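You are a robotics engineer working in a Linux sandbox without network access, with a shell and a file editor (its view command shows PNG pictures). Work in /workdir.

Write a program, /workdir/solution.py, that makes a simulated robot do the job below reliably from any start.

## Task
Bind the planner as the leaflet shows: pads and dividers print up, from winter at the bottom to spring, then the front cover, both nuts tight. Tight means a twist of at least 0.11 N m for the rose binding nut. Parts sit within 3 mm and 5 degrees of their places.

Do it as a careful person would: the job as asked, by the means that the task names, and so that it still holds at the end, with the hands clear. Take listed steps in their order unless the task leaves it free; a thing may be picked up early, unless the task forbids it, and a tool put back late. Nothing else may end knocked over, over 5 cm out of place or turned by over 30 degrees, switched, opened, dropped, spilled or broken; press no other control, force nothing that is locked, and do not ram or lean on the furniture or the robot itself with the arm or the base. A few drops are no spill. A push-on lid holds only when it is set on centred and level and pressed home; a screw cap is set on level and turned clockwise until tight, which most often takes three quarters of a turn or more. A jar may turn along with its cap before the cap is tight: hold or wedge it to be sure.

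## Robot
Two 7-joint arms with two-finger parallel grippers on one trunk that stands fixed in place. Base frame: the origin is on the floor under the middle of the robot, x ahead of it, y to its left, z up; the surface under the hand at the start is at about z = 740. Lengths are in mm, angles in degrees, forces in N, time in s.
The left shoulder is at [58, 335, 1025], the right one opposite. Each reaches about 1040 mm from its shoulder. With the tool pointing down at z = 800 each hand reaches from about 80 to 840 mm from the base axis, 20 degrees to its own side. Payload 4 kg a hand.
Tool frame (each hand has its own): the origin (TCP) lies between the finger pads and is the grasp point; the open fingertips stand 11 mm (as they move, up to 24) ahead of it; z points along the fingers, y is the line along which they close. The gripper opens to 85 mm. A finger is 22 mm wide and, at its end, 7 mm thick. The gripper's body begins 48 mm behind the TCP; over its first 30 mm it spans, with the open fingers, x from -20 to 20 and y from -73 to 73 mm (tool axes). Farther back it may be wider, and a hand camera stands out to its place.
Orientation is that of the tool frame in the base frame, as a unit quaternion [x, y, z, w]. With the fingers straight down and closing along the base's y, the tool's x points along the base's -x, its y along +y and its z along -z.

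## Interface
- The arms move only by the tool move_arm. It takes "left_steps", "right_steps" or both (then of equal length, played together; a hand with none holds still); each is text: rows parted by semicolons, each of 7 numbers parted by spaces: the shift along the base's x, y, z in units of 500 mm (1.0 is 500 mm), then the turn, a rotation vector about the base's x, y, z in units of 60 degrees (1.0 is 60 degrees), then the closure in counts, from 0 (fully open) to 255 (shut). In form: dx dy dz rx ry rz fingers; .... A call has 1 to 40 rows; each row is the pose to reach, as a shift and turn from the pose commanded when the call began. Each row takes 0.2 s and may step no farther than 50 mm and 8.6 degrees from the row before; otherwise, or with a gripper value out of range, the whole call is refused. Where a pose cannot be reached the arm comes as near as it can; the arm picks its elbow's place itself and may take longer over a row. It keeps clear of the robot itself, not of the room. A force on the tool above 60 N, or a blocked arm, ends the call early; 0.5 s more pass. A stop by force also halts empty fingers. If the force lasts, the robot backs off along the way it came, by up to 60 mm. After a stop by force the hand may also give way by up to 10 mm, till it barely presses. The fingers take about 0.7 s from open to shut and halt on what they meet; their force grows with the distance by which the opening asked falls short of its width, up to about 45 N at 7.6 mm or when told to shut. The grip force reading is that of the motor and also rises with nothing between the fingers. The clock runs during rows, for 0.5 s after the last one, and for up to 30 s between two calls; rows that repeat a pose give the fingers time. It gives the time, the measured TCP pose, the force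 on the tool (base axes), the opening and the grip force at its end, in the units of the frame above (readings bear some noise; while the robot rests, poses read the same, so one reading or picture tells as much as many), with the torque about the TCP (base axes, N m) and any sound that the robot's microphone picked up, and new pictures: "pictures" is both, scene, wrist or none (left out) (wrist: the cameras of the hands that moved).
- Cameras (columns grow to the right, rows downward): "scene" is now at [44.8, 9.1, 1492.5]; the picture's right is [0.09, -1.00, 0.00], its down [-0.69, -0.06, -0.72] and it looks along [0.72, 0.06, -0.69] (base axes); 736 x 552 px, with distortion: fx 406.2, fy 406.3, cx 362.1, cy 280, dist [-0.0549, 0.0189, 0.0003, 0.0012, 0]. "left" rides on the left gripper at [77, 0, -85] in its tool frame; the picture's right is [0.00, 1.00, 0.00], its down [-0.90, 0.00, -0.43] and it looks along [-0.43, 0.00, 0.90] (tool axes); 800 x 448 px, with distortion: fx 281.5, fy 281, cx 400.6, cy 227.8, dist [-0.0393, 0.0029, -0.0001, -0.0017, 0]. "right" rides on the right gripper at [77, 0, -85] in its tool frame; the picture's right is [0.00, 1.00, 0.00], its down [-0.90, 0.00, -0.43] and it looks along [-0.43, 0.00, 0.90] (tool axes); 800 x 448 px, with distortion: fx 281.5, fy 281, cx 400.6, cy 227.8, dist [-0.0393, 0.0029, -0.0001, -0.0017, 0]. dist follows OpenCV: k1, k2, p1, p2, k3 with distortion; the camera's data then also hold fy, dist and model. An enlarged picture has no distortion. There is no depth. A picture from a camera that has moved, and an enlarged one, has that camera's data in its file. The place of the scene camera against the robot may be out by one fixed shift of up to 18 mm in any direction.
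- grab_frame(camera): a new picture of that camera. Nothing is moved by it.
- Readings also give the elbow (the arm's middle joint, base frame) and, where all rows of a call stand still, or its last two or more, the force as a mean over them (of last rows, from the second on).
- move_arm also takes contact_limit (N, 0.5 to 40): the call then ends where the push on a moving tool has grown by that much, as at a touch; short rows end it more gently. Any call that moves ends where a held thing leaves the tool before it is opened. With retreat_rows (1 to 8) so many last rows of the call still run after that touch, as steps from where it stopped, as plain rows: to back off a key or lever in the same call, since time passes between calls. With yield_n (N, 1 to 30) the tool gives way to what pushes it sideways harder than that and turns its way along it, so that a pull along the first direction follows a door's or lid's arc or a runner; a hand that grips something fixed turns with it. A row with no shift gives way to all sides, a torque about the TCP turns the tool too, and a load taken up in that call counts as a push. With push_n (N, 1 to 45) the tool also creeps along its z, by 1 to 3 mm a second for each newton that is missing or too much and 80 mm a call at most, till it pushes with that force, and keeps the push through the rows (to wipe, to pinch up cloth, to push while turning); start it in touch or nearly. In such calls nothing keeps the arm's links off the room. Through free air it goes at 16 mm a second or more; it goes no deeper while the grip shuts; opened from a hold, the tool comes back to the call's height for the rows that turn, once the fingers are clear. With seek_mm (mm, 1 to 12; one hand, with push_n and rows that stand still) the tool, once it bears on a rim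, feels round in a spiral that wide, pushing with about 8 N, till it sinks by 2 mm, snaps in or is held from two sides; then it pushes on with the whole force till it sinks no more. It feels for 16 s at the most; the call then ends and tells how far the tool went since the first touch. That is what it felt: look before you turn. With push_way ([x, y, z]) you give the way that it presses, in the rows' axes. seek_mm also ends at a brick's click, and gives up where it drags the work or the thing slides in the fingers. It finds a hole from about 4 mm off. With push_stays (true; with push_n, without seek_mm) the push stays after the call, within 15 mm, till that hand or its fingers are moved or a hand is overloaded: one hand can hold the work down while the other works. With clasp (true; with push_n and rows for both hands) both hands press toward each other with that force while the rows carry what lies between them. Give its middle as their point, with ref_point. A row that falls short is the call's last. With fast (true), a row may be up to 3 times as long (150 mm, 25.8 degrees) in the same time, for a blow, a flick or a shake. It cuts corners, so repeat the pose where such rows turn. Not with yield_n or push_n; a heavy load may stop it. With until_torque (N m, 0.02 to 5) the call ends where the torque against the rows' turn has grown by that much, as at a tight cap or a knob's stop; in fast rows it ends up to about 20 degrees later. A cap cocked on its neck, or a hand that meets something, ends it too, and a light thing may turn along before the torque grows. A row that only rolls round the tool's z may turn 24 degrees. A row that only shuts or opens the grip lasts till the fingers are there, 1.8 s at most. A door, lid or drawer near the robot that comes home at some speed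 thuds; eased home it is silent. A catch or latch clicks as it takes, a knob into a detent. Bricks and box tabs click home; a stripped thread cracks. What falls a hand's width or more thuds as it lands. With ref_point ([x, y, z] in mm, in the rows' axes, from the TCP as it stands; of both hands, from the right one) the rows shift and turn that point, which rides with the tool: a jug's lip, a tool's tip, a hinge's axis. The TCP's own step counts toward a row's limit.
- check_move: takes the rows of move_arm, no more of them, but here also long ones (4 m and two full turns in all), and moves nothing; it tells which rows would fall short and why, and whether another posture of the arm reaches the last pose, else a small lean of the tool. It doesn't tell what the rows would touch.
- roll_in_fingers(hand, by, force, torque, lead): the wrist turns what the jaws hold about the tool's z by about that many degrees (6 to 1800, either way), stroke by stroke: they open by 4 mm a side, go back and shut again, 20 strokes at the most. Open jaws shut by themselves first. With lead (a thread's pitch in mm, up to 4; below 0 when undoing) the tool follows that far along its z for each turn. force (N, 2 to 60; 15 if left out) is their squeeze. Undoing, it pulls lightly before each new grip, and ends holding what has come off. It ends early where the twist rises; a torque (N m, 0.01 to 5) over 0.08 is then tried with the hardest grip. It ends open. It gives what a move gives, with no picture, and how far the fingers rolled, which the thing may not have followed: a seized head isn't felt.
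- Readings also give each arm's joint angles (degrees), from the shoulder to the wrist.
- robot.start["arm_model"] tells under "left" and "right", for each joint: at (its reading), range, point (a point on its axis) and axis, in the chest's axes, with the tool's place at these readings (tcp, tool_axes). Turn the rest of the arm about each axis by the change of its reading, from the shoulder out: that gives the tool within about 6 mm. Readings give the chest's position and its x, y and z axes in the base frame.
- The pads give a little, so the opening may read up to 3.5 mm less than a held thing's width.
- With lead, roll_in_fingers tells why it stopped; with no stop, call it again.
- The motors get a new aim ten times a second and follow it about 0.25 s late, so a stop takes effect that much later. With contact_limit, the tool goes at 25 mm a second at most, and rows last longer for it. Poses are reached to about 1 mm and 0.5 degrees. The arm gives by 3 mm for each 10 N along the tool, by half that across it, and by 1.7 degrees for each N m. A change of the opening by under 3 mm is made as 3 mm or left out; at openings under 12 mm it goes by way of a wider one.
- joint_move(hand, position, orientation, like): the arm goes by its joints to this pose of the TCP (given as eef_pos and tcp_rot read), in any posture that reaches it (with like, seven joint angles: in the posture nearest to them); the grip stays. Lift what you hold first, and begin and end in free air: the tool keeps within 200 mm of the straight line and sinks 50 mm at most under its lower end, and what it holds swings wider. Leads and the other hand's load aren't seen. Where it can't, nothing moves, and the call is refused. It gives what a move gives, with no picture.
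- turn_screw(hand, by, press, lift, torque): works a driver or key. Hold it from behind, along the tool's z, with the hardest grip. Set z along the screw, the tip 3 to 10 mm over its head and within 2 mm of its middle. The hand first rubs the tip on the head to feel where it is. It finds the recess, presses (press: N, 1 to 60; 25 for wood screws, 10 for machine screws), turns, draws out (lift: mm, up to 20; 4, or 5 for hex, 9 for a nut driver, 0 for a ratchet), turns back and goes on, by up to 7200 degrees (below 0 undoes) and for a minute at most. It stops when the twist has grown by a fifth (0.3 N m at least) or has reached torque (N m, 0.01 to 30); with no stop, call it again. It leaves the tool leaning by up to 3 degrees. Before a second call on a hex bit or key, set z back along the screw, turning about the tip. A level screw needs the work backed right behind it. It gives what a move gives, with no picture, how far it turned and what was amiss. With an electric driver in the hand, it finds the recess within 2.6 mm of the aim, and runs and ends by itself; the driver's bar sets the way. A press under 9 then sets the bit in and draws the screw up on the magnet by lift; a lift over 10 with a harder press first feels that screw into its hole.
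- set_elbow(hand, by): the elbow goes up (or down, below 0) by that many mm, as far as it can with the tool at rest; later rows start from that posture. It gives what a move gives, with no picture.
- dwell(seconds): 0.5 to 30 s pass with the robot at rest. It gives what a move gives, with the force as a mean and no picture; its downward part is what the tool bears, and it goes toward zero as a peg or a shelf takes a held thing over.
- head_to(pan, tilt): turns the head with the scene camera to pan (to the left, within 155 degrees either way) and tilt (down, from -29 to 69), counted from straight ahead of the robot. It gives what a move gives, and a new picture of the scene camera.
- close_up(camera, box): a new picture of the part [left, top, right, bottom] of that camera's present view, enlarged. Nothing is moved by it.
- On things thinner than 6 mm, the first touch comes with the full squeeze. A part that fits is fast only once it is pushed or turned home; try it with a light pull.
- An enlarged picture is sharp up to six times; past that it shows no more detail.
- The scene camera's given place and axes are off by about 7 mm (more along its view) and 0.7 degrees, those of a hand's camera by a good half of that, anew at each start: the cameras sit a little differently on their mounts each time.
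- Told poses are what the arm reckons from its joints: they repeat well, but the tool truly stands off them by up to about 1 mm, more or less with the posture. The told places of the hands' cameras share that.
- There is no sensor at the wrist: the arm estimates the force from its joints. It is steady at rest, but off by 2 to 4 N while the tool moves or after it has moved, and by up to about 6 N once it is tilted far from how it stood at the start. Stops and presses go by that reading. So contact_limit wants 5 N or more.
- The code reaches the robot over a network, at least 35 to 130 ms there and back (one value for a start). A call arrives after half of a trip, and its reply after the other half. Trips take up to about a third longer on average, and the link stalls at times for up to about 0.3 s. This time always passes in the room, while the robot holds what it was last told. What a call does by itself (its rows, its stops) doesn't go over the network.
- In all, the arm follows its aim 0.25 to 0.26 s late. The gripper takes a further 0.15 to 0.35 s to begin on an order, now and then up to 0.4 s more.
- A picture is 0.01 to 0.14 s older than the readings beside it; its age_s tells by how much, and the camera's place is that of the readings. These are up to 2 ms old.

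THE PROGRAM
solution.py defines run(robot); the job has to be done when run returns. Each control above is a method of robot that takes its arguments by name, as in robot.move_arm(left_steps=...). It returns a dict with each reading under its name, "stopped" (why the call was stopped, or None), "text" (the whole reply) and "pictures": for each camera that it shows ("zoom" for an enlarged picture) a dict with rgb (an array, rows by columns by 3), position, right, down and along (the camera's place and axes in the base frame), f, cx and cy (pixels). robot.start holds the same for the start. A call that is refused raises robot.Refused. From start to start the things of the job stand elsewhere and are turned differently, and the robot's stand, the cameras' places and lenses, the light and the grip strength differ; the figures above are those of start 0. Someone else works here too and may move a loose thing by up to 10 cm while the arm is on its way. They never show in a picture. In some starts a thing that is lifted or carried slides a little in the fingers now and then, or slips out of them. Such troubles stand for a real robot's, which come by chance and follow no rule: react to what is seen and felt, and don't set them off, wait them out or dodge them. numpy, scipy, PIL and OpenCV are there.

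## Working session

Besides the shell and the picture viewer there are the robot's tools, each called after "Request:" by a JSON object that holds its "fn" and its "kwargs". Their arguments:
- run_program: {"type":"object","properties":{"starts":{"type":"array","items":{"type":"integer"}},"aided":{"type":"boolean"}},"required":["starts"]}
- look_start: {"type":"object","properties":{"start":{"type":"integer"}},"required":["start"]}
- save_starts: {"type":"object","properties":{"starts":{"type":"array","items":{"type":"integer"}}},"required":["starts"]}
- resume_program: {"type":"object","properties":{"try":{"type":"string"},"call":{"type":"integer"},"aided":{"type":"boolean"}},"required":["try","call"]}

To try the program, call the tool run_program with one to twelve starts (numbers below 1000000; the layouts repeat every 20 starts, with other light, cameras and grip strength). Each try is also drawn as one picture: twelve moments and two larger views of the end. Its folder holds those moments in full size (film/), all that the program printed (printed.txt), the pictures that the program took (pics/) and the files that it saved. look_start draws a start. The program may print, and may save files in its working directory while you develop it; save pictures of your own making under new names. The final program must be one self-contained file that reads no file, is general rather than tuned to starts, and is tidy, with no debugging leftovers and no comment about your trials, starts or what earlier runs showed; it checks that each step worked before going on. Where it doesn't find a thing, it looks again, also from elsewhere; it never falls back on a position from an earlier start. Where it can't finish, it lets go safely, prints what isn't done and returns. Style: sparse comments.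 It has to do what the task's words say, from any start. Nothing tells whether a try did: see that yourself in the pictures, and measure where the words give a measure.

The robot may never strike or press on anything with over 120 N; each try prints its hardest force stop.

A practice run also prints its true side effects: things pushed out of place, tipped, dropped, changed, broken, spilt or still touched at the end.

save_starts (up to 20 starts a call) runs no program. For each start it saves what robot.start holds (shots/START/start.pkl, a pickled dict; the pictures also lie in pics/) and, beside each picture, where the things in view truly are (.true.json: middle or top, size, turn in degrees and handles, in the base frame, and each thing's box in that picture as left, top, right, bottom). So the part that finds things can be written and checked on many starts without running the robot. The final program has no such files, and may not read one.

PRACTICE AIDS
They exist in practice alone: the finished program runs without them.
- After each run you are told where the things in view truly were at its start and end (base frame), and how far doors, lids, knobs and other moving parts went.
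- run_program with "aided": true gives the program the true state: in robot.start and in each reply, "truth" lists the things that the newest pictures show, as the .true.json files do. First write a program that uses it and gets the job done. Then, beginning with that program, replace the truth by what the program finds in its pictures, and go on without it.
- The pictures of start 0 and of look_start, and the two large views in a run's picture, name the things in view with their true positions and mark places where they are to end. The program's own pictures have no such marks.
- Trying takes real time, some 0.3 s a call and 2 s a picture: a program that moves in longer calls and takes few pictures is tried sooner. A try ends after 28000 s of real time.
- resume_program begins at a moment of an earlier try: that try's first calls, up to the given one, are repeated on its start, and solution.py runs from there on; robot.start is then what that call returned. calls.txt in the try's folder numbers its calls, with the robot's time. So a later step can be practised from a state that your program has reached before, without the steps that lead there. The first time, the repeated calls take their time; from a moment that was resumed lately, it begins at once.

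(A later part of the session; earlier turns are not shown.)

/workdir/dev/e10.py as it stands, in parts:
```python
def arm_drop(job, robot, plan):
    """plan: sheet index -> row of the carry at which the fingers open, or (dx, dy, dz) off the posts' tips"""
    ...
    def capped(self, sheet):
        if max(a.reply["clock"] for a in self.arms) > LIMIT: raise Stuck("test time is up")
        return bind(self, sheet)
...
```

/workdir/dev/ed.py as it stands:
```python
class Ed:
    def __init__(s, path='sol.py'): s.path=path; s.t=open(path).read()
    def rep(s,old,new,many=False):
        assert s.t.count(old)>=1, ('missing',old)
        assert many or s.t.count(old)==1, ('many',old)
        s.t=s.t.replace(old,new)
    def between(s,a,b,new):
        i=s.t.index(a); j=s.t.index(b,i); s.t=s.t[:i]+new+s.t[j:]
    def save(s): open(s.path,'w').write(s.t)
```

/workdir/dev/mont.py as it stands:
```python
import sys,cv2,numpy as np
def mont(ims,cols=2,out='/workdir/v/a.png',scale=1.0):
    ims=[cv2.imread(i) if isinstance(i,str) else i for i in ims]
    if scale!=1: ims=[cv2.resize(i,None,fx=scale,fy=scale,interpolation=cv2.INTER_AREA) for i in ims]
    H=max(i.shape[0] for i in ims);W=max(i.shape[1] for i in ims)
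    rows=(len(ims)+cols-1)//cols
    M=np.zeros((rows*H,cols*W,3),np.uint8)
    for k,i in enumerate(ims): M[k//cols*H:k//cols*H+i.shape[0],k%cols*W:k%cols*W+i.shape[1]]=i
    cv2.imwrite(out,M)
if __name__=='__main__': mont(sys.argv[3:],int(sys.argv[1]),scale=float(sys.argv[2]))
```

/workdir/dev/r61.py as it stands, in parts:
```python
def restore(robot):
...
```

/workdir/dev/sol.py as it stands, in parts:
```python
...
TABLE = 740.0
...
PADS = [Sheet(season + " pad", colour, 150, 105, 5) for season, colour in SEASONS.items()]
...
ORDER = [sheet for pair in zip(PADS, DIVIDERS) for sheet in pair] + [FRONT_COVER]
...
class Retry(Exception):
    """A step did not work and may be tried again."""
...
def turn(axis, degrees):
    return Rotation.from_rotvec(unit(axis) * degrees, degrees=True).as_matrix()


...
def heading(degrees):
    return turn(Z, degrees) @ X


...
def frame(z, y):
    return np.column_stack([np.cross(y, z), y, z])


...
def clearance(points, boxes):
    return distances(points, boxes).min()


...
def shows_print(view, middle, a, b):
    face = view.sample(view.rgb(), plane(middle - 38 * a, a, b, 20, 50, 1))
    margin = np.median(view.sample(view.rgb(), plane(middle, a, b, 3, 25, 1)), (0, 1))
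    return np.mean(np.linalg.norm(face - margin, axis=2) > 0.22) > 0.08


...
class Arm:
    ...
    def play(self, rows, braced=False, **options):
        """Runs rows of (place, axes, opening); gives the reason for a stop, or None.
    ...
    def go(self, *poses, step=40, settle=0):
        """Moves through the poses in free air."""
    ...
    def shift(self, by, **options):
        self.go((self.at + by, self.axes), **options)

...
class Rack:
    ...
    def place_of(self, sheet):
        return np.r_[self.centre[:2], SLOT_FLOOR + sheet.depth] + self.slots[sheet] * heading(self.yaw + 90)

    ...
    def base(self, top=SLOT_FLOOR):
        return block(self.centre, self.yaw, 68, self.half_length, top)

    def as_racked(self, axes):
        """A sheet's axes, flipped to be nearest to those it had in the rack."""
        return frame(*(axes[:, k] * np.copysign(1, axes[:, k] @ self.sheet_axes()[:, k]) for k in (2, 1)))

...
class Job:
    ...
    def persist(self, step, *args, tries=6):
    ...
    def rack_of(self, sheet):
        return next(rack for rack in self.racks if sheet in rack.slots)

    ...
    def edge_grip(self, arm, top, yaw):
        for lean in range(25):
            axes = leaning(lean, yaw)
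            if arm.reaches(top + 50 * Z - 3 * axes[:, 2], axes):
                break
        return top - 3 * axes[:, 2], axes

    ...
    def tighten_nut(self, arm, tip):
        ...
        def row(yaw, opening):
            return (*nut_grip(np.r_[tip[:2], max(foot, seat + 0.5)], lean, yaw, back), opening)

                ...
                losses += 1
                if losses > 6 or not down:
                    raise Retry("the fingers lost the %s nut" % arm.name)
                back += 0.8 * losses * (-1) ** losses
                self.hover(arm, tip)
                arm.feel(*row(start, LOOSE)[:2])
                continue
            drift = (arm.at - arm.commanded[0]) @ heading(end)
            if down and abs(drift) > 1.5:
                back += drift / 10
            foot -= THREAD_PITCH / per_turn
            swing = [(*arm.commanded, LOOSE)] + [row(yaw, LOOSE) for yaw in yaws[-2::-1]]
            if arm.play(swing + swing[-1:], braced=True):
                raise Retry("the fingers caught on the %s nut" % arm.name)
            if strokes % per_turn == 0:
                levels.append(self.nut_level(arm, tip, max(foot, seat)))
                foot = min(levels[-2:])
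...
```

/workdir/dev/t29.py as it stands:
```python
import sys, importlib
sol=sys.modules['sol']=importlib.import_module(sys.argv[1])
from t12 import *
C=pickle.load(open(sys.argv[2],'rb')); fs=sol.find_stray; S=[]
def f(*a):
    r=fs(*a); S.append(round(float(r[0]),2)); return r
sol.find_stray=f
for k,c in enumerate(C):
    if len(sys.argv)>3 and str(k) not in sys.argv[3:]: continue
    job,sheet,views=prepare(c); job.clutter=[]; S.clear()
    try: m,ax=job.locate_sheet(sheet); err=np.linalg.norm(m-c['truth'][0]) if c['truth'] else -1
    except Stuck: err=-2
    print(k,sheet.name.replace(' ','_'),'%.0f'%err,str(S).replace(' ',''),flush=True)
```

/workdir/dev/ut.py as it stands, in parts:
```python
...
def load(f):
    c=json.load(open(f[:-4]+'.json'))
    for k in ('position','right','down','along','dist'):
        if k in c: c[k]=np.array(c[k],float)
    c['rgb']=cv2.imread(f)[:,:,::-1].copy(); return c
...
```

```bash
cd /workdir/dev; cat > p17.py <<'EOF'
from ed import Ed
e=Ed()
e.rep('options.append((min(room, 9) - odd - cramped / 12','options.append((min(3 * room, room, 9) - odd - cramped / 12')
e.save()
EOF
python3 p17.py; cat > e20.py <<'EOF'

def prop_drop(plan):
    """plan: sheet index -> (mm across, lean): the sheet is stood on the rails beside its slot and let go"""
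    carry = Job.carry_sheet
    def carry_sheet(self, sheet, arm, hold):
        how = plan.pop(ORDER.index(sheet), None)
        if how is None: return carry(self, sheet, arm, hold)
        rack = self.rack_of(sheet)
        at, axes = self.edge_grip(arm, rack.place_of(sheet), rack.yaw)
        at = at + how[0] * heading(rack.yaw + 90)
        foot, tip = at - 78 * Z, turn(heading(rack.yaw), -how[1])
        pose = foot + tip @ (108 * Z), tip @ axes
        arm.go((at + 60 * Z, axes), (at + 32 * Z, axes), pose, step=15, settle=1)
        print("## DROP", sheet.name, how)
        arm.play([(*pose, 20)] * 2 + [(pose[0] + 45 * Z, pose[1], 20)] * 2)
        raise Retry("dropped on purpose")
    Job.carry_sheet = carry_sheet
EOF
cat > h61.py <<'EOF'

def run(robot):
    robot, job = restore(robot)
    rack = job.rack_of(PADS[0]); rack.centre, rack.yaw = np.array([702.25, -229.5, 853.]), 35.5
    job.lifted[PADS[0]] = 0.6
    prop_drop({2: (-8, -6)}); arm_drop(job, robot, {})
    try:
        for sheet in PADS[:2]:
            job.persist(job.bind, sheet, tries=4)
        print("## ALL DONE")
    except Stuck as e:
        print("Stopped:", e)
    finally: print(" " * 2500)
EOF
cat sol.py dbg.py e10.py e20.py r61.py h61.py > ../solution.py; (for f in c20 c39 c41; do python3 - <<EOF
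import pickle,sol
print(' '.join(str(k) for k,c in enumerate(pickle.load(open('$f.pkl','rb'))) if c['sheet'].name=='winter pad'),file=open('/tmp/$f.idx','w'))
EOF
done; for f in c20 c39 c41; do for m in sol sol_v12; do nohup python3 t29.py $m $f.pkl $(cat /tmp/$f.idx) > /tmp/reg_${m}_$f.txt 2>&1 & done; done) ; nproc
```

```text
2
```

Request:
{"fn": "resume_program", "kwargs": {"try": "042_start61", "call": 41, "aided": true}}

```text
start 61: the program ran to its end; ended at 637 s after 327 calls; force stops 0; side effects: none; picture: runs/047_start61/film.png
truly, at the start (base frame, mm): blue page pad middle [712.0, -246.0, 800.0], turned 35.0 degrees; blue tab divider middle [656.0, 305.0, 807.0], turned 163.0 degrees; orange page pad middle [666.0, -181.0, 800.0], turned 35.0 degrees; orange tab divider middle [621.0, 190.0, 807.0], turned 163.0 degrees; yellow page pad middle [735.0, -279.0, 800.0], turned 35.0 degrees; yellow tab divider middle [667.0, 343.0, 807.0], turned 163.0 degrees; green page pad middle [689.0, -214.0, 800.0], turned 35.0 degrees; green tab divider middle [633.0, 228.0, 807.0], turned 163.0 degrees; planner front cover middle [644.0, 267.0, 804.0], turned 163.0 degrees; rose binding nut middle [615.0, 42.0, 746.0], turned -91.0 degrees; rose binding nut middle [642.0, -12.0, 746.0], turned -120.0 degrees; pad rack middle [701.0, -230.0, 771.0], turned -55.0 degrees; tab rack middle [644.0, 267.0, 771.0], turned -107.0 degrees
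truly, at the end (base frame, mm): blue page pad middle [764.0, 19.0, 780.0], turned -90.0 degrees; blue tab divider middle [656.0, 305.0, 807.0], turned 163.0 degrees; orange page pad middle [764.0, 20.0, 785.0], turned -90.0 degrees; orange tab divider middle [621.0, 190.0, 807.0], turned 163.0 degrees; yellow page pad middle [736.0, -279.0, 800.0], turned 35.0 degrees; yellow tab divider middle [667.0, 343.0, 807.0], turned 163.0 degrees; green page pad middle [689.0, -214.0, 800.0], turned 35.0 degrees; green tab divider middle [633.0, 228.0, 807.0], turned 163.0 degrees; planner front cover middle [644.0, 267.0, 804.0], turned 163.0 degrees; rose binding nut middle [615.0, 42.0, 746.0], turned -91.0 degrees; rose binding nut middle [643.0, -11.0, 746.0], turned -119.0 degrees; tab rack middle [644.0, 267.0, 771.0], turned -107.0 degrees; pad rack middle [701.0, -231.0, 771.0], turned -55.0 degrees; planner back cover middle [765.0, 20.0, 796.0], turned -90.0 degrees; teal earbud case middle [605.0, 610.0, 752.0], turned -20.0 degrees; orange battery case middle [700.0, 620.0, 750.0], turned -10.0 degrees
```

```bash
cd /workdir; grep "^##\|^Trying\|^Stopped\|= find_stray\|= plan_face\|STOP\|SOUND" runs/047_start61/printed.txt | grep -v "read_sheet\|has_dropped\|## plan_face\|## lift" | cut -c1-210; for f in c20 c39 c41; do paste /tmp/reg_sol_v12_$f.txt /tmp/reg_sol_$f.txt | sed 's/winter_pad//g' | tr '\n' ';'; done; cd dev; cat > h69d.py <<'EOF'

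def run(robot):
    robot, job = restore(robot)
    job.bound, job.lifted = list(ORDER), dict.fromkeys(ORDER, 1)
    L, R = job.arms
    R.shift(30 * Z, step=15)
    try:
        for arm, tip in ((R, [806.6, 28.4]), (R, [805.57, 27.95]), (L, [806.8, 109])):
            job.capped[arm] = np.r_[tip, 817.]
            job.persist(job.fit_nut, arm, tries=4)
        print("## ALL DONE")
    except Stuck as e:
        print("Stopped:", e)
    finally: print(" " * 2500)
EOF
cat sol.py dbg.py r69.py h69d.py | sed 's/^            if down and abs(drift) > 1.5:/            print("DRIFT %.1f back %.1f" % (drift, back), tip)\n&/; s/max(foot, seat + 0.5)\]/seat - 0.5]/' > ../solution.py; grep -n "seat - 0.5" ../solution.py
```

```text
## bind (winter pad)
## in_slot (-, winter pad)
   = find_stray (0.10, [599.89  91.76 747.24], [[-0.99  0.01 -0.14] [-0.02 -1.    0.03] [-0.14  0.03  0.99]])
   = find_stray (0.10, [600.28  91.98 738.12], [[-1.   -0.   -0.01] [ 0.   -1.   -0.01] [-0.01 -0.01  1.  ]])
   = find_stray (0.11, [ 589.6  -315.07  820.62], [[-0.04 -0.08  1.  ] [-0.22 -0.97 -0.09] [ 0.98 -0.22  0.02]])
## located t=123 [ 696.31 -231.94  811.36] tilt 67 yaw 35 nuts [array([641.5, -12. , 740. ]), array([614.5,  42. , 740. ])] TRUTH [([698.0, -231.0, 815.0], 35.0, 114), ([615.0, 42.0, 746.0], -91.0, 0), ([642.0,
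   = plan_face_grip right at [ 632.73 -287.46  792.06] z [ 0.74  0.18 -0.65] y [-0.53  0.75 -0.39] open 18 dip 0
## hand_over (winter pad, right, ([-44.59   0.15  73.99], [[ 0.71  0.71 -0.  ] [-0.   -0.   -1.  ] [-0.71  0.71 -0.  ]]))
## hand_over (winter pad, left, ([41.5  0.  78. ], [[0. 1. 0.] [0. 0. 1.] [1. 0. 0.]]))
Trying again: the winter pad shows no print
## clear_hands ()
123 t=270.4 move r p[607.3  19.4 849.2] e-298 q[   7   55  -51   82 -121  -48   50] F[-1.4  0.5  1.7] T[-0.02 -0.08  0.03] w4.8 g36 STOP stopped in row 31 (right hand): the force on the tool changed by as much 
## bind (winter pad)
## in_slot (-, winter pad)
   = find_stray (0.82, [600.41  17.16 753.91], [[-0.45 -0.87 -0.18] [ 0.89 -0.44 -0.09] [ 0.   -0.21  0.98]])
## located t=309 [600.85  17.39 751.52] tilt 12 yaw 117 nuts [] TRUTH [([602.0, 17.0, 753.0], 117.0, 169), ([614.0, 41.0, 746.0], -91.0, 0), ([642.0, -12.0, 746.0], -120.0, 0)]
## plan_drag (winter pad, [600.85  17.39 751.52], [[-0.45 -0.87 -0.18] [ 0.89 -0.44 -0.09] [ 0.   -0.21  0.98]], 0)
## drag_spot (winter pad, [600.85  17.39 751.52], [[-0.45 -0.87 -0.18] [ 0.89 -0.44 -0.09] [ 0.   -0.21  0.98]], [ -0. -95.   0.], 0)
146 t=325.7 move l p[579.5   6.  776.7] e185 q[ 25  57 -14  67  15  58  -8] F[ 0.2  0.7 -0.9] T[-0.15 -0.05 -0.06] w0.0 g30 STOP stopped in row 7 (left hand): the force on the tool changed by as much as was ask
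   = find_stray (0.96, [603.43 -76.88 743.57], [[-0.46 -0.89 -0.02] [ 0.89 -0.46 -0.01] [-0.   -0.02  1.  ]])
## located t=362 [603.43 -76.88 742.5 ] tilt 0 yaw 117 nuts [array([643., -12., 740.]), array([616.,  42., 740.])] TRUTH [([604.0, -77.0, 742.0], 117.0, 180), ([615.0, 42.0, 746.0], -91.0, 0), ([643.0, -12.0, 7
## plan_drag (winter pad, [603.43 -76.88 742.5 ], [[-0.46 -0.89  0.  ] [ 0.89 -0.46  0.  ] [ 0.    0.    1.  ]], 0)
## drag_spot (winter pad, [603.43 -76.88 742.5 ], [[-0.46 -0.89  0.  ] [ 0.89 -0.46  0.  ] [ 0.    0.    1.  ]], [-61.69  61.69   0.  ], 0)
168 t=379.2 move r p[615.8 -77.2 767.9] e-224 q[ 18  58 -13  67  13  57  -8] F[-0.8  0.5  1.5] T[-0.11 -0.05 -0.06] w0.0 g30 STOP stopped in row 7 (right hand): the force on the tool changed by as much as was a
   = find_stray (0.79, [546.76 -15.84 743.66], [[-0.24 -0.97 -0.03] [ 0.97 -0.24 -0.  ] [-0.   -0.03  1.  ]])
## located t=409 [546.76 -15.84 742.5 ] tilt 0 yaw 104 nuts [array([644.5, -12. , 740. ]), array([616.,  42., 740.])] TRUTH [([547.0, -16.0, 742.0], 104.0, 180), ([615.0, 42.0, 746.0], -91.0, 0), ([643.0, -11.0
   = plan_face_grip left at [487.57  47.16 742.5 ] z [ 0.59 -0.81  0.  ] y [0. 0. 1.] open 34 dip 0
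## hand_over (winter pad, left, ([ 48.71  -0.88 101.44], [[ 0.37  0.93 -0.  ] [-0.    0.   -1.  ] [-0.93  0.37  0.  ]]))
## bind (autumn pad)
## DROP autumn pad (-8, -6)
Trying again: dropped on purpose
## clear_hands ()
## bind (autumn pad)
## in_slot (-, autumn pad)
   = find_stray (0.59, [ 680.07 -204.29  817.79], [[-0.81  0.19 -0.55] [-0.58 -0.29  0.76] [-0.01  0.94  0.34]])
## located t=565 [ 680.54 -204.94  817.5 ] tilt 70 yaw 35 nuts [array([643., -12., 740.]), array([616.,  42., 740.])] TRUTH [([681.0, -203.0, 819.0], 35.0, 72), ([615.0, 42.0, 746.0], -91.0, 0), ([643.0, -11.0,
   = plan_face_grip right at [ 692.52 -222.77  876.19] z [-0.19  0.29 -0.94] y [ 0.55 -0.76 -0.34] open 34 dip 0
## ALL DONE
0  1 [0.95]	0  1 [0.95];1  1 [0.78]	1  1 [0.78];2  2 [0.82]	2  2 [0.82];3  2 [0.66]	3  2 [0.66];19  2 [0.96]	19  2 [0.96];29  1 [0.99]	29  1 [0.89];0  4 [0.47]	0  1 [0.45];1  4 [0.48]	1  1 [0.43];2  4 [0.46]	2  1 [0.44];3  3 [0.48]	3  1 [0.45];4  1 [0.5]	4  1 [0.5];8  3 [0.43]	8  2 [0.39];9  1 [0.69]	9  1 [0.67];10  2 [0.46]	10  2 [0.46];11  2 [0.71]	11  2 [0.7];12  1 [0.69]	12  1 [0.69];13  1 [0.76]	13  1 [0.75];14  1 [0.69]	14  1 [0.7];15  1 [0.8]	15  1 [0.8];16  1 [0.73]	16  1 [0.74];17  1 [0.66]	17  1 [0.66];18  1 [0.74]	18  1 [0.74];19  2 [0.81]	19  2 [0.8];20  1 [0.73]	20  1 [0.74];24  1 [0.62]	24  1 [0.6];25  1 [0.56]	25  1 [0.56];30  1 [0.67]	30  1 [0.69];31  2 [0.62]	31  2 [0.62];9  3 [0.88]	9  3 [0.88];19  1 [1.02]	19  1 [1.02];1777:            return (*nut_grip(np.r_[tip[:2], seat - 0.5], lean, yaw, back), opening)
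```

Request:
{"fn": "resume_program", "kwargs": {"try": "042_start69", "call": 427, "aided": true}}

```text
start 69: the program ran to its end; ended at 1274 s after 111 calls; force stops 0; side effects: none; picture: runs/048_start69/film.png
truly, at the start (base frame, mm): blue page pad middle [691.0, -202.0, 800.0], turned 1.0 degrees; blue tab divider middle [714.0, 414.0, 807.0], turned 153.0 degrees; orange page pad middle [690.0, -122.0, 800.0], turned 1.0 degrees; orange tab divider middle [659.0, 308.0, 807.0], turned 153.0 degrees; yellow page pad middle [692.0, -242.0, 800.0], turned 1.0 degrees; yellow tab divider middle [732.0, 450.0, 807.0], turned 153.0 degrees; green page pad middle [690.0, -162.0, 800.0], turned 1.0 degrees; green tab divider middle [677.0, 343.0, 807.0], turned 153.0 degrees; planner front cover middle [696.0, 379.0, 804.0], turned 153.0 degrees; rose binding nut middle [622.0, 117.0, 746.0], turned -119.0 degrees; rose binding nut middle [617.0, 13.0, 746.0], turned 133.0 degrees; planner back cover middle [765.0, 70.0, 796.0], turned -90.0 degrees; pad rack middle [691.0, -182.0, 771.0], turned -89.0 degrees; tab rack middle [696.0, 379.0, 771.0], turned -117.0 degrees
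truly, at the end (base frame, mm): blue page pad middle [765.0, 69.0, 780.0], turned -91.0 degrees; blue tab divider middle [758.0, 69.0, 784.0], turned -91.0 degrees; orange page pad middle [765.0, 69.0, 787.0], turned -91.0 degrees; orange tab divider middle [759.0, 69.0, 791.0], turned -90.0 degrees; yellow page pad middle [765.0, 69.0, 794.0], turned -90.0 degrees; yellow tab divider middle [758.0, 69.0, 798.0], turned -91.0 degrees; green page pad middle [765.0, 69.0, 801.0], turned -91.0 degrees; green tab divider middle [758.0, 69.0, 805.0], turned -91.0 degrees; planner front cover middle [765.0, 69.0, 807.0], turned -90.0 degrees; rose binding nut middle [806.0, 109.0, 815.0], turned -129.0 degrees; rose binding nut middle [806.0, 29.0, 815.0], turned 124.0 degrees; pad rack middle [691.0, -183.0, 771.0], turned -89.0 degrees; tab rack middle [696.0, 379.0, 771.0], turned -117.0 degrees; planner back cover middle [765.0, 70.0, 796.0], turned -90.0 degrees; planner leaflet middle [956.0, 83.0, 873.0], turned -91.0 degrees
```

```bash
cd /workdir; awk '/^##|^Trying|^Stopped/{print ""; print $0} /^DRIFT/{printf "%s/%s/%s ", $2,$4,substr($5,2)} / w0\.[0-9] /{printf "OFF "}' runs/048_start69/printed.txt | cut -c1-400; grep " w3[34]" runs/048_start69/printed.txt | sed 's/.*move \(.\) p\[[^ ]* *[^ ]* *\([^]]*\)\].*F\[\([^]]*\)\].*/\1 \2 F \3;/' | tr '\n' ' '; echo; sed -n '/## read_sheet/,/= read_sheet/p' runs/047_start61/printed.txt | grep -v "move\|join" | head -24 | cut -c1-200
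```

```text
## tighten_nut (right, [806.6  28.4 817. ])
-0.6/1.4/806.61 0.4/1.4/806.58 0.8/1.4/806.58 -0.4/1.4/806.58 0.5/1.4/806.58 -0.7/1.4/806.23 -0.6/1.4/806.23 -0.5/1.4/806.23 -0.4/1.4/806.23 -0.4/1.4/806. -0.8/1.4/806. 0.8/1.4/806. 0.9/1.4/806. 
## tighten_nut (right, [805.57  27.95 817.  ])
-0.2/1.4/805.77 -0.9/1.4/805.85 0.5/1.4/805.85 -0.7/1.4/805.85 0.5/1.4/805.85 0.5/1.4/805.83 -0.8/1.4/805.83 0.4/1.4/805.83 0.6/1.4/805.83 -2.0/1.4/805.85 -1.2/1.2/805.85 0.3/1.2/805.85 -0.2/1.2/805.85 
## tighten_nut (left, [806.8 109.  817. ])
0.1/3.5/806.71 -0.1/3.5/806.7 -0.1/3.5/806.7 -0.1/3.5/806.7 -0.1/3.5/806.7 7.3/3.5/806.79 0.2/4.2/806.79 0.6/4.2/806.79 0.1/4.2/806.79 0.2/4.2/806.74 -0.8/4.2/806.74 -0.1/4.2/806.74 0.4/4.2/806.74 
## ALL DONE
r 866.1 F  1.1  1.  -3.6; r 856.  F -0.3  1.  -1.7; r 835.2 F -0.4  1.3 -1.4; r 835.7 F  0.1  1.8 -0.9; r 835.5 F  0.1  0.3 -1.3; r 835.3 F  0.9  0.8 -0.6; r 835.6 F -0.7  0.6 -1.8; r 835.1 F  0.9  0.6 -2.8; r 835.1 F -0.7  1.1 -1. ; r 835.8 F  0.  -1.  -0.9; r 835.3 F -0.1  1.2 -2. ; r 835.2 F  0.4  1.9 -1. ; r 835.1 F  1.1  1.  -0.3; r 835.3 F -0.1  1.2 -1.6; r 834.5 F  0.3  0.9 -1.7; r 835.6 F  0.3  0.9 -1. ; r 881.7 F  0.1  0.8 -2.8; r 959.1 F -1.7 -0.1 -2. ;  37 t=1059.1 join r p[ 590.7 -279.4 1009.7] e-338 q[ -1  33 -11  68   6  79 -10] F[ 0.9  2.2 -2. ] T[-0.23  0.32 -0.08] w34.3 g0  r 857.8 F -0.3  1.1 -1.8; r 834.  F -0.6  2.5 -1. ; r 836.3 F -0.5  0.4 -1.5; r 834.9 F  0.8  1.  -0.6; r 834.6 F  0.7  1.7 -0.1; r 836.1 F  1.1  1.  -1.4; r 835.3 F -0.1  0.6 -0.9; r 835.1 F  0.3  0.8 -1.5; r 835.5 F -0.1  0.4 -1.8; r 835.  F -0.7  1.  -1.6; r 835.5 F  1.1  1.3 -1.6; r 835.4 F -0.5  1.  -2.4; r 835.5 F -0.2  0.8 -0.5; r 835.  F  0.4  1.  -1.1; r 835.3 F -0.3  1.3 -1.6; r 879.7 F  0.3 -0.4 -1.2; r 960.3 F  0.8  0.9 -1. ;  73 t=1167.1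 join r p[ 589.5 -279.8 1009.6] e-342 q[ -2  33 -12  69   7  79 -10] F[-0.3  1.3 -1.4] T[-0.27 -0.02 -0.03] w34.3 g0  l 858.4 F -1.  -1.   1.1; l 834.9 F -0.5 -1.4  1.1; l 836.5 F -0.2 -0.7 -0.2; l 836.3 F -1.3 -1.2  0.8; l 835.6 F -0.7 -1.1  0.5; l 836.3 F -0.7 -1.6  0.1; l 834.9 F -0.7 -1.   0.5; l 837.5 F -1.9 -2.   1.5; l 835.2 F -1.2 -1.2  0.4; l 836.1 F -0.7 -1.6  0.9; l 836.7 F -1.1 -0.4  0.9; l 835.5 F -1.4 -1.2  0.6; l 836.  F -2.4 -1.   0. ; l 836.2 F -1.6 -2.1  0.1; l 835.6 F -0.6 -1.3  0.4; l 880.7 F -1.3 -1.  -0.2; l 958.9 F -1.6 -1.8  0.6; 109 t=1274.3 join l p[ 589.7  280.3 1009.1] e336 q[  0  32 -10  69   5  78 -10] F[-1.7 -0.9  0.5] T[ 0.17 -0.35 -0.26] w34.3 g0  
## read_sheet (winter pad, [ 696.31 -231.94  811.36], [[-0.81  0.23  0.53] [-0.58 -0.32 -0.75] [-0.   -0.92  0.39]])
 34 pic grab_frame right
 35 pic close_up right
   = find_holes [[ 675.56 -269.5   776.2 ] [ 740.81 -223.21  775.74]]
   = shows_print True
   = read_sheet [[-0.81  0.23  0.53] [-0.58 -0.32 -0.75] [-0.   -0.92  0.39]]
## read_sheet (winter pad, [546.76 -15.84 742.5 ], [[-0.24 -0.97  0.  ] [ 0.97 -0.24  0.  ] [ 0.    0.    1.  ]])
190 pic grab_frame right
191 pic close_up right
   = find_holes None
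   = find_holes [[596.72 -46.36 744.13] [577.03  31.18 744.13]]
   = shows_print False
   = read_sheet [[-0.24  0.97 -0.  ] [ 0.97  0.24 -0.  ] [ 0.   -0.   -1.  ]]
## read_sheet (autumn pad, [ 680.54 -204.94  817.5 ], [[-0.81  0.19 -0.55] [-0.58 -0.29  0.76] [-0.01  0.94  0.34]])
286 pic grab_frame left
287 pic close_up left
   = find_holes None
   = find_holes [[ 702.97 -168.1   782.95] [ 637.77 -214.44  781.98]]
   = shows_print True
   = read_sheet [[ 0.81 -0.19 -0.55] [ 0.58  0.29  0.76] [ 0.01 -0.94  0.34]]
```

```bash
cd /workdir/dev; cat > p18.py <<'EOF'
from ed import Ed
e=Ed()
e.rep('np.r_[tip[:2], max(foot, seat + 0.5)], lean, yaw, back)','np.r_[tip[:2], seat - 0.5 if foot < seat + 2 else foot], lean, yaw, back)')
e.rep('''        With its holes out of sight the sheet is taken to stand as it did in its rack; lining it up checks that.
        """
        for aside in (0, 70, -70, -400):
''','''        Upright in its rack, or with its holes out of sight, it is taken to stand as it did; lining it up checks that.
        """
        rack = self.rack_of(sheet)
        racked = abs(axes[2, 1]) > 0.8 and clearance(middle, [rack.base(TABLE + 120)]) < 0
        for aside in () if racked else (0, 70, -70, -400):
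''')
e.rep('''                    return frame(up if shows_print(view, expected, a, np.cross(up, a)) else -up, a)
        return self.rack_of(sheet).as_racked(axes)''','''                    return frame(up if shows_print(view, expected, a, np.cross(up, a)) else -up, a)
        return rack.as_racked(axes)''')
e.save()
EOF
python3 p18.py; cd ..; ls runs/047_start61/pics | grep zoom.png | head -3; python3 dev/mont.py 1 0.8 runs/047_start61/pics/$(ls runs/047_start61/pics | grep zoom.png | sed -n 2p); awk 'length>120' dev/sol.py
```

```text
057_zoom.png
097_zoom.png
187_zoom.png
```

View /workdir/v/a.png

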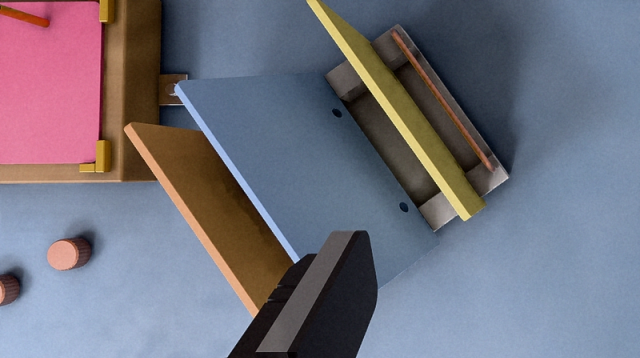

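```bash
cd /workdir; cp dev/sol.py dev/sol_v13.py; cp dev/sol.py solution.py; python3 -c "import solution; print('ok')"; diff dev/sol_v12.py solution.py | grep -c '^[<>]'
```

```text
ok
102
```

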